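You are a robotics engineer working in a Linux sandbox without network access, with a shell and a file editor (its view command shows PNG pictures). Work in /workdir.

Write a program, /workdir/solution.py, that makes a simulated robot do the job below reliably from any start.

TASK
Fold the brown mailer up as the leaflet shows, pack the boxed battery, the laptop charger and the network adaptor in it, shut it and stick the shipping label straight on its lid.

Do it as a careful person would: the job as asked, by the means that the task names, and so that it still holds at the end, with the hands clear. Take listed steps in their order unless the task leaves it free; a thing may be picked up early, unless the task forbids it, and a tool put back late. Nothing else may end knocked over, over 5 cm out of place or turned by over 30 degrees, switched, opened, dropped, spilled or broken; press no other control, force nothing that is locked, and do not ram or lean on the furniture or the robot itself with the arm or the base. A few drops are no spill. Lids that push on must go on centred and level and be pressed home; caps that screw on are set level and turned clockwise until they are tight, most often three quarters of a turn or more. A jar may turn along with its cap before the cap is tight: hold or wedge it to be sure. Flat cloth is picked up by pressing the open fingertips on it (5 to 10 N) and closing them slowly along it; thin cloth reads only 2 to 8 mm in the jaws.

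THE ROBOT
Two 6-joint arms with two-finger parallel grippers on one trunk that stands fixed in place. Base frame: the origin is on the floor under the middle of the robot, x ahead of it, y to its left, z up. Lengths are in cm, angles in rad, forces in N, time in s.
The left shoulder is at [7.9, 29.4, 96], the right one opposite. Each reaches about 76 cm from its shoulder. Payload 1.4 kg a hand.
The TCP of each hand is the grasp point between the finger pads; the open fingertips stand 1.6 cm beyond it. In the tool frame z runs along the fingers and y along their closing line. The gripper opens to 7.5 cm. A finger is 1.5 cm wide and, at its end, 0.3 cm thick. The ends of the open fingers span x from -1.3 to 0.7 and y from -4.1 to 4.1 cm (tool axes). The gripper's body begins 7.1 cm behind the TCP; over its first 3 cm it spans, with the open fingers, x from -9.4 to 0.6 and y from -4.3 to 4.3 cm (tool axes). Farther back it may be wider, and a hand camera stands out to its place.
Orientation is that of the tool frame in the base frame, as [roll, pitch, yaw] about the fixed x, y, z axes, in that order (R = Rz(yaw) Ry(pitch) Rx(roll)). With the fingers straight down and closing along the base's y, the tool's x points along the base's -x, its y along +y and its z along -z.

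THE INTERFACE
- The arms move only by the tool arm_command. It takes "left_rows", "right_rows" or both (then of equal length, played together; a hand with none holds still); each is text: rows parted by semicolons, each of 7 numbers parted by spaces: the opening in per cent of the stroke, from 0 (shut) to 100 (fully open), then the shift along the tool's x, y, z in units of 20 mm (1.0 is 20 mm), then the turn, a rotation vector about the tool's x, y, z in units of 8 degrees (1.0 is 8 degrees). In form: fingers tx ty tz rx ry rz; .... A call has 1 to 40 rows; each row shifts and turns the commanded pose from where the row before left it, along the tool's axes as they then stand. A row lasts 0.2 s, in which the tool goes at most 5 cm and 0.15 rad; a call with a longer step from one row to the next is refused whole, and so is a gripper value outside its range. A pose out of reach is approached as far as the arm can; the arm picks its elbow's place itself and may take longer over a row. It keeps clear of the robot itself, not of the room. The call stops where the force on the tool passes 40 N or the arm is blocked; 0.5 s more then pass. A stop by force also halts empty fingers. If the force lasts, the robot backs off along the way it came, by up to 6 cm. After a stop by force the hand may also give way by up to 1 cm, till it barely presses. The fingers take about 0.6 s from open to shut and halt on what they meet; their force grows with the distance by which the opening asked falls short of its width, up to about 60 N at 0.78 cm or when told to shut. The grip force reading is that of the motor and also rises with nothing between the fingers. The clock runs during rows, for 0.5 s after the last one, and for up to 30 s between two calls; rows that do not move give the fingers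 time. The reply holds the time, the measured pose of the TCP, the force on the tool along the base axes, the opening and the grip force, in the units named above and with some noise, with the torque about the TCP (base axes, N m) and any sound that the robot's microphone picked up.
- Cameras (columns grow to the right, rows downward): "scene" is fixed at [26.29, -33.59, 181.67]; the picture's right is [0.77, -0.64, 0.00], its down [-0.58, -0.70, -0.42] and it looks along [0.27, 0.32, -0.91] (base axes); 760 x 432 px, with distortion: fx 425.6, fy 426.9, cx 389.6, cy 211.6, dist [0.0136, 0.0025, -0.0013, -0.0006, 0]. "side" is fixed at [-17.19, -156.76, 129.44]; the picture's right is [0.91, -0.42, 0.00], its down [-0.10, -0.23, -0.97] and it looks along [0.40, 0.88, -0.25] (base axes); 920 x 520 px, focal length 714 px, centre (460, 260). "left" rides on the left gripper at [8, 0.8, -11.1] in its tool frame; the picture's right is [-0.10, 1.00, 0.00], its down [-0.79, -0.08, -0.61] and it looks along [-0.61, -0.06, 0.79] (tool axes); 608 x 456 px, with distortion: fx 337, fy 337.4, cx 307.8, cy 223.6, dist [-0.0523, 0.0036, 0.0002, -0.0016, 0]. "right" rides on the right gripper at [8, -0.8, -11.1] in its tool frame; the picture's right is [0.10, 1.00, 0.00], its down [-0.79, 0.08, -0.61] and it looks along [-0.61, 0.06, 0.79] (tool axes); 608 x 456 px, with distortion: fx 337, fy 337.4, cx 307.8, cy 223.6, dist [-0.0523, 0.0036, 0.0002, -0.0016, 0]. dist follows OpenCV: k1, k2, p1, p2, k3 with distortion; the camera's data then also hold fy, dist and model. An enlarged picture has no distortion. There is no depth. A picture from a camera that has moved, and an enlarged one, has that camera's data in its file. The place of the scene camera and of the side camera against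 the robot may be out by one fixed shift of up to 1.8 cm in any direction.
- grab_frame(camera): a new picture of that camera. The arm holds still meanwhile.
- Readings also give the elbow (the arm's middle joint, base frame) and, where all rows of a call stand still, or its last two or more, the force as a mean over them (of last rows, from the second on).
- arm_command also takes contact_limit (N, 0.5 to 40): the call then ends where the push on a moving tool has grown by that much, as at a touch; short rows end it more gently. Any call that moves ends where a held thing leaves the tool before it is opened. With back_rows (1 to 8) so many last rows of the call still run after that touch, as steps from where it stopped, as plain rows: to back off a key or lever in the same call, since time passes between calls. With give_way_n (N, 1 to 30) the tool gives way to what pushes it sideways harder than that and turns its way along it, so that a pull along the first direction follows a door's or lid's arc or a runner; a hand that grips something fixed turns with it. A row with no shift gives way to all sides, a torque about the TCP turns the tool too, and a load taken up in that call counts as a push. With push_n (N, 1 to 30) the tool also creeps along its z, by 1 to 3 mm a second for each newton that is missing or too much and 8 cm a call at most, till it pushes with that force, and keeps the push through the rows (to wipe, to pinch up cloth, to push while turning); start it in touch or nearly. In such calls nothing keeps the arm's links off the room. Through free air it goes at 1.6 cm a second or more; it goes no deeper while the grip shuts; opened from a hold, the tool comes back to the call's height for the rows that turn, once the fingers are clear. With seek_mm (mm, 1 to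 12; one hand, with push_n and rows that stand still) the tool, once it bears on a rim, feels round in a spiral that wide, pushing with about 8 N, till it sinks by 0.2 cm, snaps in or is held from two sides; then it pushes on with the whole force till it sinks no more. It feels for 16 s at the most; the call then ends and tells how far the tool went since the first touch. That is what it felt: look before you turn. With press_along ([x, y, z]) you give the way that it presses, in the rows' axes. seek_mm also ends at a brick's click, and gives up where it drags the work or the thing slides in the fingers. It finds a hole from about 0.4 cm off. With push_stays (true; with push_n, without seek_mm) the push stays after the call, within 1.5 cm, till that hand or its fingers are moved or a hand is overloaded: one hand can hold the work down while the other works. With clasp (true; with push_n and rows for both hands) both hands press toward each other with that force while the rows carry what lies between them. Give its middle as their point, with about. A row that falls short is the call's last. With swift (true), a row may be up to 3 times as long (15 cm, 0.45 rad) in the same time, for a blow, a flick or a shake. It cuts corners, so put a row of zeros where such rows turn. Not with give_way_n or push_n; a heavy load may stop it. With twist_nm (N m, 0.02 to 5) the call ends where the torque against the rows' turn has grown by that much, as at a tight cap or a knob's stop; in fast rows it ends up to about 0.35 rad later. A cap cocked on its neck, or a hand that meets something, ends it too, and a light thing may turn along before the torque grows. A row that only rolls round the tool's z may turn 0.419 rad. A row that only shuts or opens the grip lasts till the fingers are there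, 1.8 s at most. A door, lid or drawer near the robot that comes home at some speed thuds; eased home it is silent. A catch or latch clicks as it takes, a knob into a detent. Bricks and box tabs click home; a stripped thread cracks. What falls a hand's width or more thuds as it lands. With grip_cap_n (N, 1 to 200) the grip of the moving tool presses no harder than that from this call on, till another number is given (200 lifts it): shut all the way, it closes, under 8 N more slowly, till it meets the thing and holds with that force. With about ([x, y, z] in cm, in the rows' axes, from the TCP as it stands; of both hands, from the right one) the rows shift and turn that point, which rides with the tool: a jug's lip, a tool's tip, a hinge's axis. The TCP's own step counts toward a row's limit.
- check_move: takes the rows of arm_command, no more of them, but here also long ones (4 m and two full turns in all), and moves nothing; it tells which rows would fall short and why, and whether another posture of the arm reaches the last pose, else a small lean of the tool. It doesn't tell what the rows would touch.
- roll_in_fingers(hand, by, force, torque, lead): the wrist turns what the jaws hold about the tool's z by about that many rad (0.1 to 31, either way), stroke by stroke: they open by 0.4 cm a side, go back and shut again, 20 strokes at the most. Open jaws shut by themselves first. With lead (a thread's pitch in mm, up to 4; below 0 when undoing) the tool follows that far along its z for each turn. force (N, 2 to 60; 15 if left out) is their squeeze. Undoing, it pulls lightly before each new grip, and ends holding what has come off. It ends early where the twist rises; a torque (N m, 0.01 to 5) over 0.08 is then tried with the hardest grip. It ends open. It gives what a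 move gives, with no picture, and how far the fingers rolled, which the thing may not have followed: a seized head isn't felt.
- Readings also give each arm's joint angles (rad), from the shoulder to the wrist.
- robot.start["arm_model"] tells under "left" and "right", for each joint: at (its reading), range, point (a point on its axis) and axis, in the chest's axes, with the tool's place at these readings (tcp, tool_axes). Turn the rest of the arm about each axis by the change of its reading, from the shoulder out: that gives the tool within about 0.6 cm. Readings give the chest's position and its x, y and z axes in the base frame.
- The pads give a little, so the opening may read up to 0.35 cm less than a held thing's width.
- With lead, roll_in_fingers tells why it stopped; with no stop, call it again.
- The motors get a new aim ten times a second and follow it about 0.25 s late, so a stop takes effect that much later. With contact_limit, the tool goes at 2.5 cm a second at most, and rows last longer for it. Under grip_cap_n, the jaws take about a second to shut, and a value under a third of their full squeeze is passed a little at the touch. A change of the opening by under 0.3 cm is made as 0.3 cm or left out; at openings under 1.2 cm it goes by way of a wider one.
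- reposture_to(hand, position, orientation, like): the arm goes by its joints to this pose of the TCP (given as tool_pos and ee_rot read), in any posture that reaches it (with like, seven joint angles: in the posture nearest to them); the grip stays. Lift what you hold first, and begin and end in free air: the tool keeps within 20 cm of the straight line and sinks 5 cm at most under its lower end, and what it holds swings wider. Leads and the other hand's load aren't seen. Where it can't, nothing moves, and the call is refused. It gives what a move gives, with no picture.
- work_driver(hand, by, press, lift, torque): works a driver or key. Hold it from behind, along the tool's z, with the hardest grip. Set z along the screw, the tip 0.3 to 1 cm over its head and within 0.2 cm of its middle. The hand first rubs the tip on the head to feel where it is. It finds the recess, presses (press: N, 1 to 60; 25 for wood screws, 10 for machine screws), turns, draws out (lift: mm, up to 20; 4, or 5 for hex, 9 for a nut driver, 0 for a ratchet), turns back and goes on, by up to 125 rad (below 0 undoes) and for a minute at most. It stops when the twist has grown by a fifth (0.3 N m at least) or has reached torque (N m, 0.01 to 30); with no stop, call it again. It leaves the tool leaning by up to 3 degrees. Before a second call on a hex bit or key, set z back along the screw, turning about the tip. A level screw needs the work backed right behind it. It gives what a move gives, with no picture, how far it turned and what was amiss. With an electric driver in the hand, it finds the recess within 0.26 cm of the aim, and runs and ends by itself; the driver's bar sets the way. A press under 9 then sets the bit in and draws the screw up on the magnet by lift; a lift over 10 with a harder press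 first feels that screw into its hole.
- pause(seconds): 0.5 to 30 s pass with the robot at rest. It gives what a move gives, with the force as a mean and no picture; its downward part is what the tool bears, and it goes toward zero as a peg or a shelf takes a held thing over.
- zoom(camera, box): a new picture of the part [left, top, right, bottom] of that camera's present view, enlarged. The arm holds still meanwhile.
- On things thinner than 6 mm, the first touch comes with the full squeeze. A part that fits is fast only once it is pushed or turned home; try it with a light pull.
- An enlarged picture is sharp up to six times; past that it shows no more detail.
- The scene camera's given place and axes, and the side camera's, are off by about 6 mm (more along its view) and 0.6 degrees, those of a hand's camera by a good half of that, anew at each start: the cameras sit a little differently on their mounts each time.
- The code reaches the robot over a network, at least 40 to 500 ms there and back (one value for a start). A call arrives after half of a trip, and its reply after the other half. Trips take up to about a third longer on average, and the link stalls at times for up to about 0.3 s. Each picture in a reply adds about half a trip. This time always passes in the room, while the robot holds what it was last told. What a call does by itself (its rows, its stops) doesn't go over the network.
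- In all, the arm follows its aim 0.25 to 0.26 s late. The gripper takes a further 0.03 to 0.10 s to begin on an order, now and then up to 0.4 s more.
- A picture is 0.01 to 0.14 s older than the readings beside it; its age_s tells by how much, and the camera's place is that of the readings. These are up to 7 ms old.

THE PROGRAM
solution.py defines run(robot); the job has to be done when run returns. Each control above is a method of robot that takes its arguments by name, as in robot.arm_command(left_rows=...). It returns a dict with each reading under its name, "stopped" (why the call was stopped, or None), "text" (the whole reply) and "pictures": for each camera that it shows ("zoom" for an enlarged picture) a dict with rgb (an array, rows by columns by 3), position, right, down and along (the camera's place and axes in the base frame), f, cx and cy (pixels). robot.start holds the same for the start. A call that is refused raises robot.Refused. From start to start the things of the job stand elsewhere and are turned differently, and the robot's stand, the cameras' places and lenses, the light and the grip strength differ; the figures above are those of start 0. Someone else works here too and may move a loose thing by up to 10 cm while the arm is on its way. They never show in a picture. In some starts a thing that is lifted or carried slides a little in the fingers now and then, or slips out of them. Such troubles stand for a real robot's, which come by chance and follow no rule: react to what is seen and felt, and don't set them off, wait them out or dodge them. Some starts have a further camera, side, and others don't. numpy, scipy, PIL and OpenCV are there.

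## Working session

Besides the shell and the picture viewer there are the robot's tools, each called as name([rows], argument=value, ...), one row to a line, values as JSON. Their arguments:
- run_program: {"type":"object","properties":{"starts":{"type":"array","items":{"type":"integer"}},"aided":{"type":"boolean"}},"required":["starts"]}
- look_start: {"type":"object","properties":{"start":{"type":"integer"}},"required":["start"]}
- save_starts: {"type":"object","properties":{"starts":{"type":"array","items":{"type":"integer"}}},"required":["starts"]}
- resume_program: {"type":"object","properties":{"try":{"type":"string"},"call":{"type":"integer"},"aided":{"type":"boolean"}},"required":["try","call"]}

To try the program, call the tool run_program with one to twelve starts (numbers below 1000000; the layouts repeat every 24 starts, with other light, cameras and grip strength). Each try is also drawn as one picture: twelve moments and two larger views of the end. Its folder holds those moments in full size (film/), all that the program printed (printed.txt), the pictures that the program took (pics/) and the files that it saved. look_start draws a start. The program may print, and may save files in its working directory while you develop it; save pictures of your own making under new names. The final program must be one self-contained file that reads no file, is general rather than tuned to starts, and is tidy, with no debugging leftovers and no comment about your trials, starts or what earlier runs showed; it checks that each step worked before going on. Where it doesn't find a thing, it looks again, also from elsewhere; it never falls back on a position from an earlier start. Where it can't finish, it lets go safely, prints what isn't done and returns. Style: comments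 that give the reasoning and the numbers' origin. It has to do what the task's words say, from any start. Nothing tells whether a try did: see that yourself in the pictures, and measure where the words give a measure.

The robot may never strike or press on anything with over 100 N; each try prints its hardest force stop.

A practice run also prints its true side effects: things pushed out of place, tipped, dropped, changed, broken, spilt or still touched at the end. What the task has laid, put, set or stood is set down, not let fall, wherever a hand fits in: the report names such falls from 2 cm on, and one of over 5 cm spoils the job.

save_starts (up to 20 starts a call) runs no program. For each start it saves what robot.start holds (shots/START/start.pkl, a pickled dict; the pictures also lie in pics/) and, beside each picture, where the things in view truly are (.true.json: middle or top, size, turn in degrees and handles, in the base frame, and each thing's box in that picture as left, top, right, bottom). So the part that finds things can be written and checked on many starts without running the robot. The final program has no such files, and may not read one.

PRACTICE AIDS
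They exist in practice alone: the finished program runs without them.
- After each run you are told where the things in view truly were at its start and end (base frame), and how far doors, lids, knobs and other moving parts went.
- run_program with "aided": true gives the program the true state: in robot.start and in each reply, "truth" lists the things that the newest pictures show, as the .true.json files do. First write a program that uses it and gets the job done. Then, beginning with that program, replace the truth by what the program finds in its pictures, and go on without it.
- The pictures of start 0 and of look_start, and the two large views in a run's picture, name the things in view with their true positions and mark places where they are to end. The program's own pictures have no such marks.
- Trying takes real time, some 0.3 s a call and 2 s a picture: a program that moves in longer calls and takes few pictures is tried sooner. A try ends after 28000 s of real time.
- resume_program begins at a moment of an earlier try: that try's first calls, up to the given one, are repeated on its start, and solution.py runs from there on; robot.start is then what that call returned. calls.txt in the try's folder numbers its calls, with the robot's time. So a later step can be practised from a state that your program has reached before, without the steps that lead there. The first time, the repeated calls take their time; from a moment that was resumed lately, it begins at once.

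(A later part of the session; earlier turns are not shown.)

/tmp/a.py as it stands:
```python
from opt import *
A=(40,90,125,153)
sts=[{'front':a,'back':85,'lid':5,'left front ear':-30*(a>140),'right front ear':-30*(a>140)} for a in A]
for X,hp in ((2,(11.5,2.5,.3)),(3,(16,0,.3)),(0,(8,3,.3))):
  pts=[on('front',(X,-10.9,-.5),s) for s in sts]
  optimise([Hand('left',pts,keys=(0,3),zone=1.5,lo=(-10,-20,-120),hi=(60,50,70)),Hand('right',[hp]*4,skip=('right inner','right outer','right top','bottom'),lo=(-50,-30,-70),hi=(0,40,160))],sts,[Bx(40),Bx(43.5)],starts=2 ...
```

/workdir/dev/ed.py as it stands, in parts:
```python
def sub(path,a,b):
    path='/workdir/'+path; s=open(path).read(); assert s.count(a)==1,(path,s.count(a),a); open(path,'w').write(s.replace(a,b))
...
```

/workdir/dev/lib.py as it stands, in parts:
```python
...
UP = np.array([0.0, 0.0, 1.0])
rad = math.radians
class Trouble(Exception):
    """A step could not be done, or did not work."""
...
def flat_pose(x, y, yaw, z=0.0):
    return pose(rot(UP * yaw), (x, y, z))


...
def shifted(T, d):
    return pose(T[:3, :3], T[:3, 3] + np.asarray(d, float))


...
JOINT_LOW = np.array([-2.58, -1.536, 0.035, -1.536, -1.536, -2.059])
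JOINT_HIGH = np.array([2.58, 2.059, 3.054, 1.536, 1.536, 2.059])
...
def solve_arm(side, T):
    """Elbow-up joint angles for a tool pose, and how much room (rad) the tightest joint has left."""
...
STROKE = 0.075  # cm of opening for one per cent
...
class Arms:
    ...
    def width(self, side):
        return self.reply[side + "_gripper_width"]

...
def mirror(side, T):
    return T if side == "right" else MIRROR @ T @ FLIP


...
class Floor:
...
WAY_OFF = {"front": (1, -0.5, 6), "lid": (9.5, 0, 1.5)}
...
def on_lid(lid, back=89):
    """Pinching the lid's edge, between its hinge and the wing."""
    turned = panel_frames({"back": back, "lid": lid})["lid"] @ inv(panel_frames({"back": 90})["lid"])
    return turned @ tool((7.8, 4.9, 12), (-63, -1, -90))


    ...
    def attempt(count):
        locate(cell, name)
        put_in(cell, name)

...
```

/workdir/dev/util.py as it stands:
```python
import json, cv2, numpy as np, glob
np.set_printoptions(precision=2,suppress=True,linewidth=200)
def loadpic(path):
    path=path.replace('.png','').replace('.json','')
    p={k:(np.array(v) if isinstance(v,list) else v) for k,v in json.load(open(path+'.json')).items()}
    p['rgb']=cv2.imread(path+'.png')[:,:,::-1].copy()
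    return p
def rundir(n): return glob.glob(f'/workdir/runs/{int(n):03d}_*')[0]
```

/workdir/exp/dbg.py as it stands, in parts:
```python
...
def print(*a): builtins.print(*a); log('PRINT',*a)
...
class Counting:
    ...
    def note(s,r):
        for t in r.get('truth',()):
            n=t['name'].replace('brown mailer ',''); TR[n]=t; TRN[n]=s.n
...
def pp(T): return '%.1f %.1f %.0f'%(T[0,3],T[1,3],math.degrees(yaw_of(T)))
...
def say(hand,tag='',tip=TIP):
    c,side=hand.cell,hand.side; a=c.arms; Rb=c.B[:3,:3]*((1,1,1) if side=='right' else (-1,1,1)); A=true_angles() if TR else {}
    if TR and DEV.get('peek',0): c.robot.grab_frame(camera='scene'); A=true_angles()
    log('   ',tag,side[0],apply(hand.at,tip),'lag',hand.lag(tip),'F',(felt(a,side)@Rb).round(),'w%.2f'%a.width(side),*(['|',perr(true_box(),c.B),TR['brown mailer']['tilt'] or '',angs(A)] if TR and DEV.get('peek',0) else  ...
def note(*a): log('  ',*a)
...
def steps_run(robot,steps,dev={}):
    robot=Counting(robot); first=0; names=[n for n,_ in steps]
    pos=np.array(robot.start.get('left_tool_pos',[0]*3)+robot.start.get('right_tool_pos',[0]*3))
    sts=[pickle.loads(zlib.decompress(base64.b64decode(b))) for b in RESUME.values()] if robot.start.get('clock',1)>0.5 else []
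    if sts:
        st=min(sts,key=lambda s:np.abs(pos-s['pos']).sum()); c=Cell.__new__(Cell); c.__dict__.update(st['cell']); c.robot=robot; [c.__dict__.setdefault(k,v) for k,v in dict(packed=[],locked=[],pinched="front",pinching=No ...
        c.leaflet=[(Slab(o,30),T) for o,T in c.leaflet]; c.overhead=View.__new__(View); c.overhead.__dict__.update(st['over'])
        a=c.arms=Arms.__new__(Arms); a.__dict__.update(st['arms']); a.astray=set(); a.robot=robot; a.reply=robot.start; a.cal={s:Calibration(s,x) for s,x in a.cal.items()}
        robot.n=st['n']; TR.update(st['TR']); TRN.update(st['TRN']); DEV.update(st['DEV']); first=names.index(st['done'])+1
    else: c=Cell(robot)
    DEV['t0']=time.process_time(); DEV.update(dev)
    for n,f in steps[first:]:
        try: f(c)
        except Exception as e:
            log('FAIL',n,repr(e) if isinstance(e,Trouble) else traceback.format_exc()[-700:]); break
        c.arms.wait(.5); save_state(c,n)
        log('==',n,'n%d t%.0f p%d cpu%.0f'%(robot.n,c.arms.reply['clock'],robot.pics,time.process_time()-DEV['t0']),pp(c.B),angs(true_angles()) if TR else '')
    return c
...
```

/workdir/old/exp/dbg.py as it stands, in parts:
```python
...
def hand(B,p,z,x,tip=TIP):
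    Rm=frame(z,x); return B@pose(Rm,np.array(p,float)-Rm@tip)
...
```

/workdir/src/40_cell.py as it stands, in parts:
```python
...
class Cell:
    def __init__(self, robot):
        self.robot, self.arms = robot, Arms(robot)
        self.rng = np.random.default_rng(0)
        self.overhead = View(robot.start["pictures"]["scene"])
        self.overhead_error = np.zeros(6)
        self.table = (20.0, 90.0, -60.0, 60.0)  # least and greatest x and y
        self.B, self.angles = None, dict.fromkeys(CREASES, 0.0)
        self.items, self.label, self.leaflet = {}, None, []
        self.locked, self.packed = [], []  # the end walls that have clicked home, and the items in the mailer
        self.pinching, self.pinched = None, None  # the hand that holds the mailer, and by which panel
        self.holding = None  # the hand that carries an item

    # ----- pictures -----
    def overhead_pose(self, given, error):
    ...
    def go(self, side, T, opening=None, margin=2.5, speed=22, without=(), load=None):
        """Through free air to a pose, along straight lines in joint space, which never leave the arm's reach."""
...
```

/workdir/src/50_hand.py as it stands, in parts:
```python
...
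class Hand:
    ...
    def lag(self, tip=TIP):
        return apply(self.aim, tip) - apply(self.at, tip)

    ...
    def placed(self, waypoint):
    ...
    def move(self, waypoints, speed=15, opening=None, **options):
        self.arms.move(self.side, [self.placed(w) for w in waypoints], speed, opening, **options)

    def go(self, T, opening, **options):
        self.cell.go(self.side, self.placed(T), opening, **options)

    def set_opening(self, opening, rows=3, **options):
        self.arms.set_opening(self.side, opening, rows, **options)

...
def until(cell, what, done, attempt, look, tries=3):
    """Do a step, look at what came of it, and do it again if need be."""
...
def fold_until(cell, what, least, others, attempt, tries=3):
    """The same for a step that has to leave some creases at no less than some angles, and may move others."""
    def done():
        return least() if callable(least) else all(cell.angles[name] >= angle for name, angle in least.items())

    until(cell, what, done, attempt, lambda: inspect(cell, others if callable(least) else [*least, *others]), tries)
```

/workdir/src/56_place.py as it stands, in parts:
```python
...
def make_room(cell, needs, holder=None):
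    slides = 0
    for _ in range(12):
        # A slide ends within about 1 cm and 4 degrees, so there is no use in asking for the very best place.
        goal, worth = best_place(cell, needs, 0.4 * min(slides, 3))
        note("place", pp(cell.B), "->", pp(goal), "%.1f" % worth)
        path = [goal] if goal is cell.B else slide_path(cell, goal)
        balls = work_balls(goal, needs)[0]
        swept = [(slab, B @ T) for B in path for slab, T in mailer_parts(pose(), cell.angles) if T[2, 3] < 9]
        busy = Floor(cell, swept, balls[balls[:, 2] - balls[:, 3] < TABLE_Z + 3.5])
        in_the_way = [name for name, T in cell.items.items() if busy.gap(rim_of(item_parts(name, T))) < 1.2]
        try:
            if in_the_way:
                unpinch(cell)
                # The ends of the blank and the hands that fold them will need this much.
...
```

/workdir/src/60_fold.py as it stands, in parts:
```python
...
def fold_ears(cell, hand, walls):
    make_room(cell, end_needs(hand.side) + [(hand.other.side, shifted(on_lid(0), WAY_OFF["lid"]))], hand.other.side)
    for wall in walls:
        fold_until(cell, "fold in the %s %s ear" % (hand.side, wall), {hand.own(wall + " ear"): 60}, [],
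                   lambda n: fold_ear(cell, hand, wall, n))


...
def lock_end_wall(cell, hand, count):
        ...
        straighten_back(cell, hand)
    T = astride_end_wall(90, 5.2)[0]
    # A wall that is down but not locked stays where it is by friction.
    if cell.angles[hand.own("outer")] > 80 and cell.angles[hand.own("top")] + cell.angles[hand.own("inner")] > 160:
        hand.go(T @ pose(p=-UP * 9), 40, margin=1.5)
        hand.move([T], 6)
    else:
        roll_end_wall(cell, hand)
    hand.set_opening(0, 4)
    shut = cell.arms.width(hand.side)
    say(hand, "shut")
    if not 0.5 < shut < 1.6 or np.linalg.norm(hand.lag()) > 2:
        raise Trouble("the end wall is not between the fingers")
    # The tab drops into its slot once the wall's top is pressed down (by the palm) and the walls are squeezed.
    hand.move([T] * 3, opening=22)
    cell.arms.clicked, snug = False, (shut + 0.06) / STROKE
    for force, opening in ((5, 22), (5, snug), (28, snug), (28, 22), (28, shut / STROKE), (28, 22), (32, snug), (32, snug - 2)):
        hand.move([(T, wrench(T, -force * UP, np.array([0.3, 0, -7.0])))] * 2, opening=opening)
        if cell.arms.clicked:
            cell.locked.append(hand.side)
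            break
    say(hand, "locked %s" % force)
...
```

```bash
cd /workdir; dev/log 170 | grep -v "^ place.* \([-0-9. ]*\) -> \1 "
```

```text
## 112_start3
 place 40.1 0.8 -93 -> 39.0 2.5 -96 2.9
 see 0.2 0.3 -0.0 
 apex l [7.8 -3.1 2.1] lag [0.3 0.7 0] F [-1 -1 -0] w0.00
 see 0.0 0.0 0.0 lfe90
 see 0.0 0.0 0.0 f82
 apex l [8.2 2.8 2.4] lag [-0.1 -0.4 -0.3] F [-2 2 -0] w0.00
 see 0.0 -0.2 1.0 lbe78
== ears1 n246 t537 p12 cpu3 39.1 2.3 -95 f82 b85 l4 lfe90 lbe78 rbe-10
 place 39.1 2.3 -95 -> 40.5 17.5 -68 2.6
 see 0.0 0.0 0.0 b84 l1
 see 0.5 0.5 -1.0 
 see 0.0 0.0 0.0 f82
 apex r [7.8 2.8 2.8] lag [0.3 -0.4 -0.7] F [-1 2 -0] w0.00
 see 0.1 -0.4 -1.0 rbe87
 see 0.0 0.0 0.0 b85 l1
 apex r [7.7 -2.9 1.9] lag [0.3 0.5 0.2] F [-1 -2 0] w0.00
 see 0.0 0.1 1.0 rfe88
== ears2 n347 t769 p34 cpu7 40.8 17.0 -69 f88 b83 lfe90 rfe88 lbe78 rbe87
 under r [23.8 -1.9 0.2] lag [-0.5 -0.1 0.3] F [-1 0 -0] w0.00
 apex r [9.5 -1.9 13.2] lag [0.2 -0.1 -0] F [-1 -0 -0] w0.00
 see -0.5 -0.4 0.0 b77 ro44
== up1 n366 t813 p37 cpu8 40.3 17.3 -69 f89 b77 lfe90 rfe88 lbe78 rbe88 ro44
 place 40.3 17.3 -69 -> 40.5 0.0 -89 3.0
 see -1.5 0.3 2.0 
 see 0.0 0.0 0.0 f82
 under l [23.8 -1.8 0.2] lag [-0.5 -0.2 0.3] F [-2 0 -0] w0.00
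 apex l [9.7 -2 13.3] lag [0 -0 -0.2] F [-2 1 -1] w0.00
 see 0.4 -0.0 -1.0 b72 lo44
== up2 n411 t902 p46 cpu10 40.8 1.1 -88 f89 b72 lfe90 rfe88 lbe78 rbe87 lo44 ro41
 apex l [8.7 4.1 19.6] lag [0 -0.4 0.2] F [1 -2 0] w0.00
 up l [9.1 0.7 13.2] lag [0.1 0.1 -0.1] F [-1 0 -1] w0.00
 rolled l [9.2 1.4 5.9] lag [-0.2 1 0.5] F [-1 2 -4] w7.46
 shut l [10 2.6 3.3] lag [-0 -0.1 -0.7] F [-1 4 -6] w0.85
 427 heard: click
 locked 28 l [10.2 1.2 1] lag [-0.2 1.3 1.3] F [2 4 -22] w0.94
 see 0.0 0.1 0.0 b88 lo90 lt85 li94
== roll1 n441 t970 p49 cpu10 40.9 1.1 -88 f88 b88 lfe89 rfe88 lbe89 rbe87 lo90 ro41 lt85 li94
 place 40.9 1.1 -88 -> 40.5 12.5 -96 2.7
 see 0.3 -0.3 -0.0 
 see 0.0 -0.1 0.0 f89
 up r [9.3 0.5 13.3] lag [-0.1 0.3 -0.1] F [-4 2 -2] w0.00
 rolled r [9.4 1.7 5.8] lag [-0.4 0.7 0.6] F [0 1 -3] w7.50
 shut r [9.7 2.5 3.7] lag [0.3 -0 -1.1] F [-1 2 -4] w1.44
 locked 32 r [10.6 1.6 0.9] lag [-0.6 0.9 1.3] F [1 5 -27] w1.45
 see -0.0 0.1 1.0 b88 ro90 rt70 ri107
 shut r [10 2.4 2.3] lag [-0 0.1 -0.1] F [-0 1 -1] w0.84
 500 heard: click
 locked 28 r [10.5 1.9 1.2] lag [-0.5 0.6 1.1] F [1 5 -23] w0.86
 see 0.0 0.0 0.0 1 b89 ro90 rt91 ri88
== roll2 n514 t1116 p60 cpu13 40.2 12.3 -95 f89 b89 lfe89 rfe89 lbe89 rbe89 lo90 ro90 lt85 rt91 li94 ri88
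 place 40.2 12.3 -95 -> 40.5 0.0 -89 3.0
 see -0.3 -0.5 1.0 
 apex r [7.2 10.7 13] lag [-0.2 0 0.2] F [-1 3 -3] w0.00
 see 0.0 0.0 0.0 b89 l-20
 see 0.1 0.1 0.0 f89
== bend n552 t1190 p69 cpu15 40.1 0.2 -88 f89 b89 l-20 lfe89 rfe89 lbe89 rbe89 lo90 ro90 lt85 rt91 li94 ri88
 grip battery l [42.7 17.3 0.4] lag [0.1 0.1 0.3] F [-0 -0 0] w5.59
 again pack the battery stopped in row 9 (left hand): the held thing left the tool; the commanded pose is now the measured one
 see 0.0 0.0 0.0 
 grip battery l [41.2 12.6 0.6] lag [0.1 -0 0.1] F [-0 -0 -0] w5.58
 over l [-0.1 -0.5 10.2] lag [0.1 0 0.3] F [0 -0 3] w5.58
 load [0.7 0.1 0] 0
 down l [-0.2 0 1.9] lag [0.2 -0 -0.4] F [0 0 -1] w5.58
 packed battery [-0.4 -0.1 1.1] y0 t0
 see -0.0 -0.1 0.0 
== pack1 n595 t1266 p77 cpu20 40.0 0.2 -88 f89 b89 l-19 lfe89 rfe89 lbe89 rbe89 lo90 ro90 lt85 rt91 li94 ri88
 grip charger l [25.5 23.7 0.6] lag [-0.2 -0.2 0.1] F [-0 -0 1] w4.39
 over l [2.6 -0.2 10.3] lag [0 -0.1 0.2] F [0 -0 3] w4.39
 load [-0.7 -0.1 0.2] 1
 down l [2.9 -0.1 2.7] lag [-0.3 0.3 0.1] F [-0 0 0] w4.39
 packed charger [-3.6 -0.3 3.1] y0 t0
 see 0.0 0.0 0.0 
== pack2 n618 t1305 p82 cpu21 40.0 0.2 -88 f89 b89 l-19 lfe89 rfe89 lbe89 rbe89 lo90 ro90 lt85 rt91 li94 ri88
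 see 0.0 0.0 0.0 
 grip adaptor r [25.9 -5.5 0.6] lag [-0.1 0.1 0.1] F [0 0 -0] w2.54
 over r [5.3 -0.4 10.5] lag [0 0.1 0] F [0 -0 -1] w2.54
 load [0.3 -0.1 0.1] 1
 down r [5.3 0 3] lag [-0 0.2 -0.2] F [-0 0 -1] w2.54
 packed adaptor [5.3 0.3 2.8] y-89 t0
 see 0.0 0.0 0.0 
== pack3 n646 t1354 p89 cpu22 40.0 0.2 -88 f89 b89 l-19 lfe89 rfe89 lbe89 rbe89 lo90 ro90 lt85 rt91 li94 ri88
 place 40.0 0.2 -88 -> 40.5 5.0 -89 2.9
 see 1.3 -0.5 -1.0 1 
 see 0.0 0.0 0.0 f89
 again bend the tuck flap the left hand can't reach its work
 see 0.0 0.0 0.0 fl-1 rw-1
 again bend the tuck flap the left hand can't reach its work
 see 0.0 0.0 0.0 fl-1 rw-1
 again bend the tuck flap the left hand can't reach its work
 see 0.0 0.0 0.0 fl-1 rw-1
FAIL close Trouble('could not bend the tuck flap')
```

```bash
cd /workdir; cat > /tmp/t.py <<'E'
from layouts import *
for x,y,yaw in ((40.5,5,-89),(40.5,0,-89),(38,0,-90),(38,-5,-90),(43,0,-90),(40,0,-100),(40,0,-80),(40,5,-103),(40,10,-90)):
    B=flat_pose(x,y,rad(yaw),74); s=''
    for lid in (-22,-10,0,30):
        for off in ((0,0,0),WAY_OFF['lid']):
            q,r=solve_arm('left',B@mirror('left',shifted(on_lid(lid),off))); s+=' %5.1f(%d)'%(15*r,np.minimum(q-JOINT_LOW,JOINT_HIGH-q).argmin())
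    print(x,y,yaw,s)
E
dev/py /tmp/t.py
```

```text
40.5 5 -89    4.7(3)  -1.8(3)   6.6(4)   1.6(3)   6.6(4)   4.4(3)   6.5(4)   5.8(4)
40.5 0 -89    4.2(5)   1.2(3)   3.9(5)   5.0(3)   3.8(5)   6.9(4)   4.2(5)   5.8(4)
38 0 -90    4.5(5)   1.8(3)   4.2(5)   5.4(3)   4.1(5)   7.0(4)   4.5(5)   5.8(4)
38 -5 -90    0.2(5)   5.2(3)   0.1(5)   6.6(4)   0.2(5)   6.6(4)   1.5(5)   6.4(4)
43 0 -90    4.8(5)  -1.1(3)   4.6(5)   3.2(3)   4.5(5)   6.7(3)   4.8(5)   5.8(4)
40 0 -100    0.1(3)  -8.6(3)   5.1(3)  -2.5(3)   6.6(4)   1.0(3)   6.2(4)   5.8(4)
40 0 -80   -1.0(5)   6.6(4)  -1.0(5)   6.6(4)  -0.8(5)   6.6(4)   0.8(5)   6.5(4)
40 5 -103   -5.5(3) -12.8(3)  -0.1(3)  -8.8(3)   3.4(3)  -4.7(3)   5.7(4)   3.6(3)
40 10 -90    1.0(3)  -5.0(3)   4.8(3)  -1.8(3)   7.0(4)   0.6(3)   5.8(4)   6.3(4)
```

```bash
cd /workdir/dev; cat > /tmp/e.py <<'E'
from ed import *
sub('src/70_close.py','shifted(on_lid(0), WAY_OFF["lid"])','shifted(on_lid(cell.angles["lid"]), WAY_OFF["lid"])')
sub('src/50_hand.py','''    def go(self, T, opening, **options):
''','''    def go(self, T, opening, **options):
        if solve_arm(self.side, self.placed(T))[1] < 0:
            self.cell.needs.append((self.side, T))  # the next try begins by making room for it
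''')
sub('src/50_hand.py','''    until(cell, what, done, attempt, lambda: inspect''','''    def with_room(count):
        if count:
            make_room(cell, cell.needs)
        attempt(count)

    until(cell, what, done, with_room, lambda: inspect''')
sub('src/56_place.py','''    slides = 0
''','''    cell.needs, slides = needs, 0
''')
sub('src/40_cell.py','''        self.holding = None  # the hand that carries an item
''','''        self.holding = None  # the hand that carries an item
        self.needs = []  # pairs of a side and a pose at the mailer that the present step calls for
''')
sub('exp/dbg.py','dict(packed=[],','dict(needs=[],packed=[],')
sub('src/60_fold.py','''    hand.set_opening(0, 4)
    shut = cell.arms.width(hand.side)
    say(hand, "shut")
    if not 0.5 < shut < 1.6 or np.linalg.norm(hand.lag()) > 2:
        raise Trouble("the end wall is not between the fingers")
''','''    # Right down, the two walls and the ears between them read 0.85 cm. Low fingers have the most leverage for that.
    for _ in range(3):
        hand.set_opening(0, 4)
        shut = cell.arms.width(hand.side)
        say(hand, "shut")
        if not 1.1 < shut < 2.2:
            break
        hand.move([hand.aim] * 2 + [shifted(T, -0.3 * UP)] * 2, 4, (shut + 0.6) / STROKE)
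    if not 0.5 < shut < 1.6 or np.linalg.norm(hand.lag()) > 2:
        raise Trouble("the end wall is not between the fingers")
''')
sub('src/56_place.py','''        note("place", pp(cell.B), "->", pp(goal), "%.1f" % worth)
''','''        if goal is not cell.B or worth < 1.5: note("place", pp(cell.B), "->", pp(goal), "%.1f" % worth)
''')
E
PYTHONPATH=. python3 /tmp/e.py; cd ..; python3 build.py exp/dbg.py exp/trk.py exp/a.py 112:pack3
```

```text
resume 112_start3 call 646
```

resume_program(try="112_start3", call=646, aided=true)

```text
start 3: the program ran to its end; ended at 1681 s after 161 calls; force stops 1, the hardest at 62 N; side effects: sp battery was dropped, not set down; picture: runs/113_start3/film.png
truly, at the start (base frame, cm): brown mailer middle [42.4, 2.2, 74.1], turned -100.0 degrees; boxed battery middle [56.8, 42.6, 74.8], turned 141.0 degrees; brown mailer inside top [42.8, 2.2, 74.3], turned -100.0 degrees; laptop charger middle [62.3, 25.4, 75.1], turned -168.0 degrees; network adaptor middle [37.4, -32.0, 74.8], turned 8.0 degrees; shipping label middle [46.8, -37.3, 81.5], turned -77.0 degrees; brown mailer right front ear middle [32.1, -8.3, 74.1], turned to -0.0 degrees (shut 90.0, open 0.0); brown mailer front wall middle [34.0, 3.7, 74.1], turned to -0.0 degrees (shut 90.0, open 0.0); brown mailer right outer wall middle [40.1, -11.6, 74.1], turned to -0.0 degrees (shut 90.0, open 0.0); brown mailer right wall top middle [39.4, -15.5, 74.1], turned to 0.0 degrees (shut 90.0, open 0.0); brown mailer right inner wall middle [38.8, -19.3, 74.1], turned to 0.0 degrees (shut 90.0, open 0.0); brown mailer right back ear middle [48.7, -11.1, 74.1], turned to 0.0 degrees (shut 90.0, open 0.0); brown mailer left front ear middle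 [36.2, 15.6, 74.1], turned to -0.0 degrees (shut 90.0, open 0.0); brown mailer back wall middle [50.9, 0.8, 74.1], turned to -0.0 degrees (shut 90.0, open 0.0); brown mailer left inner wall middle [46.1, 23.8, 74.1], turned to 0.0 degrees (shut 90.0, open 0.0); brown mailer left outer wall middle [44.8, 16.0, 74.1], turned to -0.0 degrees (shut 90.0, open 0.0)
truly, at the end (base frame, cm): brown mailer middle [40.8, 7.9, 74.1], turned -80.0 degrees; boxed battery middle [33.7, 35.7, 74.8], turned 179.0 degrees; brown mailer inside top [41.2, 8.0, 74.3], turned -80.0 degrees; laptop charger middle [42.0, 10.0, 75.4], turned 99.0 degrees; network adaptor middle [41.3, -0.9, 83.1], turned 72.0 degrees; shipping label middle [46.8, -37.3, 81.5], turned -77.0 degrees; brown mailer left lid wing middle [43.3, 20.4, 86.0], turned to 0.6 degrees (shut 90.0, open 0.0); brown mailer left wall top middle [39.0, 17.8, 81.5], turned to 85.4 degrees (shut 90.0, open 0.0); brown mailer left front ear middle [36.2, 17.2, 77.7], turned to 89.4 degrees (shut 90.0, open 0.0); brown mailer left outer wall middle [38.9, 18.1, 77.8], turned to 89.6 degrees (shut 90.0, open 0.0); brown mailer left inner wall middle [39.1, 17.4, 77.9], turned to 94.1 degrees (shut 90.0, open 0.0); brown mailer tuck flap middle [41.9, 8.1, 91.3], turned to 78.3 degrees (shut 90.0, open 0.0); label feeder middle [51.2, -36.2, 77.7], turned -77.0 degrees; brown mailer lid middle [45.5, 8.8, 86.2], turned to 6.0 degrees (shut 90.0, open 0.0); brown mailer front wall middle [35.9, 7.0, 77.8], turned to 88.4 degrees (shut 90.0, open 0.0); brown mailer back wall middle [45.7, 8.8, 77.8], turned to 88.2 degrees (shut 90.0, open 0.0)
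truly, parts that move: brown mailer right front ear turns from 90 (shut) to 0 (open) degrees: -0 at the start, -1.2 to 153.9 on the way, 88.4 at the end; brown mailer front wall turns from 90 (shut) to 0 (open) degrees: -0 at the start, -0 to 89.2 on the way, 88.4 at the end; brown mailer right outer wall turns from 90 (shut) to 0 (open) degrees: -0 at the start, -0 to 90.3 on the way, 52.3 at the end; brown mailer right wall top turns from 90 (shut) to 0 (open) degrees: 0 at the start, 0 to 88.8 on the way, 47.6 at the end; brown mailer right inner wall turns from 90 (shut) to 0 (open) degrees: 0 at the start, 0 to 107.9 on the way, 70.4 at the end; brown mailer right back ear turns from 90 (shut) to 0 (open) degrees: 0 at the start, -10.5 to 152.3 on the way, 88.2 at the end; brown mailer left front ear turns from 90 (shut) to 0 (open) degrees: -0 at the start, -1.2 to 156.3 on the way, 89.4 at the end; brown mailer back wall turns from 90 (shut) to 0 (open) degrees: -0 at the start, -0 to 92.8 on the way, 88.2 at the end
```

```bash
cd /workdir; dev/log 170
```

```text
## 113_start3
 place 40.0 0.2 -88 -> 40.5 2.5 -75 2.9
 see -2.1 0.5 -1.0 l-1
 again bend the tuck flap the right hand did not get where it was sent
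 see 0.0 0.0 0.0 fl-1 ro51 rt48 ri70 rw-0
 apex r [4.4 -0.6 11.9] lag [-0.4 -0.4 -0.2] F [-2 3 -3] w0.00
 apex r [6.9 0.9 11.8] lag [-0 -0.2 0.1] F [-2 1 1] w0.00
 see -0.1 -0.2 -1.0 fl78 rw68
 see 0.0 0.0 0.0 b89 l6
 again bend the left wing the front is not between the fingers
 see -1.3 0.7 0.0 l6 lw1
 again bend the left wing the front is not between the fingers
 see -2.0 0.3 -2.0 l5 lw1
 again bend the left wing the front is not between the fingers
 see -0.1 0.3 0.0 l6 lw1
FAIL close Trouble('could not bend the left wing')
```

```bash
cd /workdir; ls; wc -l src/*.py; ls runs | tail -12; cat exp/a.py; cat exp/trk.py; cat exp/dbg.py; cat build.py
```

```text
build.py
dev
exp
old
pics
runs
shots
solution.py
src
start0
   210 src/10_geom.py
    82 src/20_mailer.py
    65 src/25_body.py
   146 src/28_vision.py
   181 src/30_motion.py
   162 src/40_cell.py
   220 src/45_survey.py
   164 src/50_hand.py
   182 src/53_items.py
   169 src/56_place.py
   354 src/60_fold.py
    75 src/65_pack.py
   136 src/70_close.py
    97 src/80_label.py
  2243 total
107_start11
107_start16
107_start17
107_start18
107_start23
107_start3
108_start5
109_start5
110_start3
111_start3
112_start3
113_start3
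L_,R_=(lambda c:Hand(c,'left')),(lambda c:Hand(c,'right'))
def true_label():
    t=TR['shipping label']; return t
def label_in_hand(c,G):
    H=c.arms.at('right'); v=c.look_down(square_round(H@inv(G),9)); t=TR['shipping label']
    cen=apply(inv(H)@DEV['G'],t['centre']); dy=t['yaw']+math.degrees(yaw_of(DEV['G'])-yaw_of(H@inv(G)))
    log('  held',apply(G,cen),t['tilt'],'dyaw %.1f'%dy, t.get('size'))
    pickle.dump(dict(view=dump(c,v,'scene'),at=H,t=t,gauge=DEV['G'],G=G,B=c.B),open('label_%04d.pkl'%c.robot.n,'wb'))
    d=apply(G,cen); return inv(flat_pose(d[0],d[1],rad(((dy+45)%90-45)*.9)))@G
def d_take(c): c.grip=take_label(c)
def d_stick(c):
    P=c.B@LABEL_PLACE; stick_label(c,c.grip); c.go_home('right'); inspect(c,[]); c.go('right',P@tool((0,2.5,2),(-15,10,45)),0); press_label(c,P); c.go_home('right'); inspect(c,['lid']); t=TR['shipping label']
    log('  label',apply(inv(true_box())@DEV['G'],t['centre']),'%.1f'%(t['yaw']-TR['brown mailer']['yaw']),t['tilt'],np.array(t['foot_top_z'])-74)
STEPS=[('cal',d_cal),('place',place_blank),('walls',fold_walls),('ears1',lambda c:fold_ears(c,L_(c),('front','back'))),('ears2',lambda c:fold_ears(c,R_(c),('back','front'))),
 ('up1',lambda c:raise_end(c,R_(c))),('up2',lambda c:raise_end(c,L_(c))),('roll1',lambda c:roll_end(c,L_(c))),('roll2',lambda c:roll_end(c,R_(c))),
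 ('bend',open_wide),('pack1',lambda c:pack(c,'battery')),('pack2',lambda c:pack(c,'charger')),('pack3',lambda c:pack(c,'adaptor')),('close',close_up),('take',d_take),('stick',d_stick)]
def run(robot):
    c=steps_run(robot,STEPS,dict(hands=2,peek=0))
def watch(cell, side, eye, target):
    gap, best = cell.clearance(side, 0), (1.5, None)
    eye, target = apply(cell.B, np.multiply([eye, target], (1 if side == "right" else -1, 1, 1)))
    for roll in np.radians(np.arange(0, 360, 20)):
        R = frame(target - eye, UP) @ rot(UP * roll) @ rot(Y * rad(30))
        T = pose(R, eye - R @ (8, 0, -11.1))
        q, room = solve_arm(side, T)
        worth = min(15 * room, gap(q) - 2, 4) + 0.3 * abs(math.cos(roll))
        if room > 0.1 and worth > best[0]: best = (worth, T)
    if best[1] is None: return None
    cell.go(side, best[1], 0, margin=3, speed=25)
    return cell.look_from(side)
def free_hands(cell): return [s for s in SIDES if not cell.arms.push[s].any() and cell.pinching!=s and cell.holding!=s]
def dump(cell,v,cam):
    p=cell.robot.last['pictures']; p=dict(p.get('zoom') or p[cam]); p['rgb']=cv2.imencode('.png',p['rgb'])[1]
    return dict(cam=cam,pic=p,T=v.T,clear=np.packbits(v.clear>0))
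def inspect(cell, creases):
    for s in free_hands(cell): cell.go_home(s)
    v=cell.look_down(square_round(cell.B@pose(p=(0,5,4)),29)); out=[dump(cell,v,'scene')]
    if DEV.get('hands',1) and creases:
        for s in free_hands(cell):
            for eye in ((40,-6,26),(18,-19,36))[:DEV.get('hands',1)]:
                v=watch(cell,s,eye,(3,2,6))
                if v is not None: out.append(dump(cell,v,s))
            cell.go_home(s)
    B,A=true_box(),true_angles()
    pickle.dump(dict(views=out,B0=cell.B,A0=dict(cell.angles),creases=list(creases),B=B,A=A,age={n:cell.robot.n-TRN.get(LONG[n],0) for n in CREASES},pinching=cell.pinching,packed=list(cell.packed),tilt=TR['brown mailer']['tilt']),open('ins_%04d.pkl'%cell.robot.n,'wb'))
    log('  see',perr(B,cell.B),TR['brown mailer']['tilt'] or '',' '.join('%s%.0f'%(short(n),A.get(n,-99)) for n in CREASES if n in creases or abs(A.get(n,0)-cell.angles[n])>6))
    cell.B=B; cell.angles.update({n:A[n] for n in A if cell.robot.n-TRN.get(LONG[n],0)<14 or n in('front','back')})
def item_in_box(name):
    t=TR[NAMES[name]]; return '%s %s y%.0f t%.0f'%(name,apply(inv(true_box())@DEV['G'],t['centre']),(t['yaw']-TR['brown mailer']['yaw']+90)%180-90,t['tilt'])
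def check_load(cell,name,side,G):
    v=cell.look_from(side); t=TR[NAMES[name]]; d=apply(inv(cell.arms.at(side)@inv(G))@DEV['G'],t['centre'])-UP*ITEM_SIZES[name][2]/2
    log('  load',d,t['tilt']); pickle.dump(dict(view=dump(cell,v,side),name=name,side=side,G=G,at=cell.arms.at(side),t=t,gauge=DEV['G'],B=cell.B,A=cell.angles),open('load_%04d.pkl'%cell.robot.n,'wb'))
def check_packed(cell,name,side):
    v=cell.look_from(side); log('  packed',item_in_box(name)); pickle.dump(dict(view=dump(cell,v,side),name=name,side=side,t=TR[NAMES[name]],gauge=DEV['G'],B=cell.B,A=cell.angles),open('packed_%04d.pkl'%cell.robot.n,'wb'))
import pickle,base64,builtins,time,traceback,zlib
np.set_printoptions(precision=1,suppress=True,linewidth=220)
def log(*a):
    with open('log.txt','a') as f: builtins.print(*a,file=f)
def print(*a): builtins.print(*a); log('PRINT',*a)
RESUME={}
TR={}; TRN={}
NAMES={'battery':'boxed battery','charger':'laptop charger','adaptor':'network adaptor','label':'shipping label'}
LONG={n:{'front':'front wall','back':'back wall','flap':'tuck flap'}.get(n,n.replace('outer','outer wall').replace('inner','inner wall').replace(' top',' wall top').replace('wing','lid wing')) for n in CREASES}
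class Counting:
    def __init__(s,robot): s._r=robot; s.n=0; s.start=robot.start; s.Refused=robot.Refused; s.pics=0; s.note(robot.start)
    def note(s,r):
        for t in r.get('truth',()):
            n=t['name'].replace('brown mailer ',''); TR[n]=t; TRN[n]=s.n
    def __getattr__(s,name):
        f=getattr(s._r,name)
        def g(**k):
            r=f(**k); s.n+=1; s.note(r); s.pics+=name in('zoom','grab_frame'); s.last=r
            m=re.search('heard[^\n]*',r['text'])
            if m: log('   ',s.n,m.group(0)[:40])
            if r.get('stopped') and 'left the tool' not in r['stopped']: log('   STOP',s.n,r['stopped'][:110])
            m=re.search('[^\n]*short[^\n]*',r['text'])
            if m: log('   SHORT',s.n,m.group(0)[:160])
            return r
        return g
DEV={'G':np.eye(4)}
def true_pose_of(n,z=74.):
    t=TR[NAMES.get(n,n)]; return DEV['G']@flat_pose(*t['centre'][:2],rad(t['yaw']),z)
def true_box(): return true_pose_of('brown mailer')
def true_angles():
    A={n:TR[LONG[n]]['now'] for n in CREASES if LONG[n] in TR}; Bt=inv(DEV['G'])@true_box()
    for w,sg in (('front',-1),('back',1)):
        best=TRN.get(LONG[w],-1)
        for sd,k in (('left',-1),('right',1)):
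            n='%s %s ear'%(sd,w)
            if TRN.get(n,-1)>best and TRN[n]==TRN['brown mailer']:
                best=TRN[n]; a=np.array(TR[n]['axis'])@Bt[:3,:3]*(-k)*sg; A[w]=math.degrees(math.atan2(a[2],a[1]*sg))
        if w=='back' and TRN.get('lid',-1)>best and TRN['lid']==TRN['brown mailer']:
            p=apply(inv(Bt),TR['lid']['pivot']); A[w]=math.degrees(math.atan2(p[2]-.15,p[1]-4.9))
    return A
def perr(T,U,m=360):
    d=inv(U)@T; return '%.1f %.1f %.1f'%(d[0,3],d[1,3],(math.degrees(yaw_of(d))+m/2)%m-m/2)
def pp(T): return '%.1f %.1f %.0f'%(T[0,3],T[1,3],math.degrees(yaw_of(T)))
def short(n): return ''.join(w[0] for w in n.split())+('l' if n=='flap' else '')
def angs(A): return ' '.join('%s%.0f'%(short(n),v) for n,v in A.items() if abs(v)>2)
def felt(arms,side):
    q=solve_arm(side,arms.reading(side))[0]; tq=(solve_arm(side,arms.cmd[side])[0]-q)*STIFFNESS; w=1/np.array([.3,.3,.3,.07,.07,.07])
    return np.linalg.lstsq(jacobian(side,q)[:3].T*w[:,None],tq*w,rcond=None)[0]
def say(hand,tag='',tip=TIP):
    c,side=hand.cell,hand.side; a=c.arms; Rb=c.B[:3,:3]*((1,1,1) if side=='right' else (-1,1,1)); A=true_angles() if TR else {}
    if TR and DEV.get('peek',0): c.robot.grab_frame(camera='scene'); A=true_angles()
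    log('   ',tag,side[0],apply(hand.at,tip),'lag',hand.lag(tip),'F',(felt(a,side)@Rb).round(),'w%.2f'%a.width(side),*(['|',perr(true_box(),c.B),TR['brown mailer']['tilt'] or '',angs(A)] if TR and DEV.get('peek',0) else []))
def note(*a): log('  ',*a)
def signature(r): return (round(r['clock'],1),)+tuple(np.round(r['left_tool_pos'],1))
def save_state(c,done):
    d={k:v for k,v in c.__dict__.items() if k not in('robot','arms','overhead','rng')}; a={k:v for k,v in c.arms.__dict__.items() if k not in('robot','reply')}
    a['cal']={s:k.x for s,k in a['cal'].items()}; d['leaflet']=[(s.outline,T) for s,T in c.leaflet]
    o={k:getattr(c.overhead,k) for k in('T','f','c','size')}
    pickle.dump(dict(cell=d,arms=a,over=o,done=done,n=c.robot.n,TR=TR,TRN=TRN,DEV=DEV,pos=c.arms.reply['left_tool_pos']+c.arms.reply['right_tool_pos']),open('state_%s.pkl'%done,'wb'))
def steps_run(robot,steps,dev={}):
    robot=Counting(robot); first=0; names=[n for n,_ in steps]
    pos=np.array(robot.start.get('left_tool_pos',[0]*3)+robot.start.get('right_tool_pos',[0]*3))
    sts=[pickle.loads(zlib.decompress(base64.b64decode(b))) for b in RESUME.values()] if robot.start.get('clock',1)>0.5 else []
    if sts:
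        st=min(sts,key=lambda s:np.abs(pos-s['pos']).sum()); c=Cell.__new__(Cell); c.__dict__.update(st['cell']); c.robot=robot; [c.__dict__.setdefault(k,v) for k,v in dict(needs=[],packed=[],locked=[],pinched="front",pinching=None,holding=None).items()]; c.rng=np.random.default_rng(0)
        c.leaflet=[(Slab(o,30),T) for o,T in c.leaflet]; c.overhead=View.__new__(View); c.overhead.__dict__.update(st['over'])
        a=c.arms=Arms.__new__(Arms); a.__dict__.update(st['arms']); a.astray=set(); a.robot=robot; a.reply=robot.start; a.cal={s:Calibration(s,x) for s,x in a.cal.items()}
        robot.n=st['n']; TR.update(st['TR']); TRN.update(st['TRN']); DEV.update(st['DEV']); first=names.index(st['done'])+1
    else: c=Cell(robot)
    DEV['t0']=time.process_time(); DEV.update(dev)
    for n,f in steps[first:]:
        try: f(c)
        except Exception as e:
            log('FAIL',n,repr(e) if isinstance(e,Trouble) else traceback.format_exc()[-700:]); break
        c.arms.wait(.5); save_state(c,n)
        log('==',n,'n%d t%.0f p%d cpu%.0f'%(robot.n,c.arms.reply['clock'],robot.pics,time.process_time()-DEV['t0']),pp(c.B),angs(true_angles()) if TR else '')
    return c
def d_cal(c):
    look_round(c); e=calibrate(c); log('  cal max',round(max(np.median(x) for x in e),2),len(e))
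    if TR:
        DEV['G']=c.B@inv(true_box()); log('  gauge',perr(c.B,inv(DEV['G'])@c.B))
    v=c.look_down(); find_table(c,v); L=find_label(c.look_down(square_round(c.label,14)),c.label[:2,3],5); c.label=c.label if L is None else L
    for n in ITEM_SIZES: locate(c,n)
    if TR: log('  edge %.1f'%c.table[0],*['%s %s;'%(n[0],perr(T,true_pose_of(n),180)) for n,T in c.items.items()],perr(c.label,true_pose_of('label')))
import sys,glob,base64,pickle,zlib
txt=''.join(open(p).read() for p in sorted(glob.glob('/workdir/src/*.py')))
open('/workdir/dev/lib.py','w').write(txt)
for e in sys.argv[1:]:
    if ':' in e:
        r,s=e.split(':'); r,*k=r.split('.'); d=glob.glob('/workdir/runs/%03d_start%s'%(int(r),k[0] if k else '*'))[0]; b=open(f'{d}/state_{s}.pkl','rb').read()
        txt+='\nRESUME[%r]=%r\n'%(e,base64.b64encode(zlib.compress(b))); print('resume',d.split('/')[-1],'call',pickle.loads(b)['n'])
    else: txt+='\n\n'+open(e).read()
open('/workdir/solution.py','w').write(txt); compile(txt,'s','exec')
```

```bash
cd /workdir; ls runs/113_start3 | head -30; cat runs/113_start3/printed.txt | cut -c1-220 | head -120
```

```text
calls.txt
film
film.png
ins_0653.pkl
ins_0683.pkl
ins_0725.pkl
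ins_0744.pkl
ins_0765.pkl
ins_0786.pkl
ins_0807.pkl
log.txt
pics
printed.txt
solution.py
```

```bash
cd /workdir; cat runs/113_start3/log.txt | cut -c1-200; tail -15 runs/112_start3/log.txt | cut -c1-200; sed -n 640,665p runs/113_start3/calls.txt | cut -c1-200
```

```text
   place 40.0 0.2 -88 -> 40.5 2.5 -75 2.9
  see -2.1 0.5 -1.0  l-1
   again bend the tuck flap the right hand did not get where it was sent
  see 0.0 0.0 0.0  fl-1 ro51 rt48 ri70 rw-0
    apex r [ 4.4 -0.6 11.9] lag [-0.4 -0.4 -0.2] F [-2.  3. -3.] w0.00
    apex r [ 6.9  0.9 11.8] lag [-0.  -0.2  0.1] F [-2.  1.  1.] w0.00
  see -0.1 -0.2 -1.0  fl78 rw68
  see 0.0 0.0 0.0  b89 l6
   again bend the left wing the front is not between the fingers
  see -1.3 0.7 0.0  l6 lw1
   again bend the left wing the front is not between the fingers
  see -2.0 0.3 -2.0  l5 lw1
   again bend the left wing the front is not between the fingers
  see -0.1 0.3 0.0  l6 lw1
FAIL close Trouble('could not bend the left wing')
    down r [5.3 0.  3. ] lag [-0.   0.2 -0.2] F [-0.  0. -1.] w2.54
  packed adaptor [5.3 0.3 2.8] y-89 t0
  see 0.0 0.0 0.0  
== pack3 n646 t1354 p89 cpu22 40.0 0.2 -88 f89 b89 l-19 lfe89 rfe89 lbe89 rbe89 lo90 ro90 lt85 rt91 li94 ri88
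   place 40.0 0.2 -88 -> 40.5 5.0 -89 2.9
  see 1.3 -0.5 -1.0 1 
   place 40.1 3.7 -90 -> 40.1 3.7 -90 2.9
  see 0.0 0.0 0.0  f89
   again bend the tuck flap the left hand can't reach its work
  see 0.0 0.0 0.0  fl-1 rw-1
   again bend the tuck flap the left hand can't reach its work
  see 0.0 0.0 0.0  fl-1 rw-1
   again bend the tuck flap the left hand can't reach its work
  see 0.0 0.0 0.0  fl-1 rw-1
FAIL close Trouble('could not bend the tuck flap')
640 1353.8 s arm_command
641 1355.9 s arm_command
642 1356.9 s pause
643 1357.0 s grab_frame
644 1360.6 s arm_command
645 1360.8 s zoom
646 1361.9 s pause
647 1366.3 s arm_command
648 1367.7 s arm_command
649 1369.5 s arm_command
650 1371.5 s arm_command
651 1374.7 s arm_command
652 1376.5 s arm_command
653 1376.5 s zoom
654 1378.6 s arm_command
655 1380.0 s arm_command
656 1381.4 s arm_command
657 1387.1 s arm_command
658 1387.2 s zoom
659 1390.7 s arm_command
660 1391.8 s pause
661 1391.9 s grab_frame
662 1395.2 s arm_command
663 1396.3 s pause
664 1396.4 s grab_frame
665 1399.5 s arm_command
```

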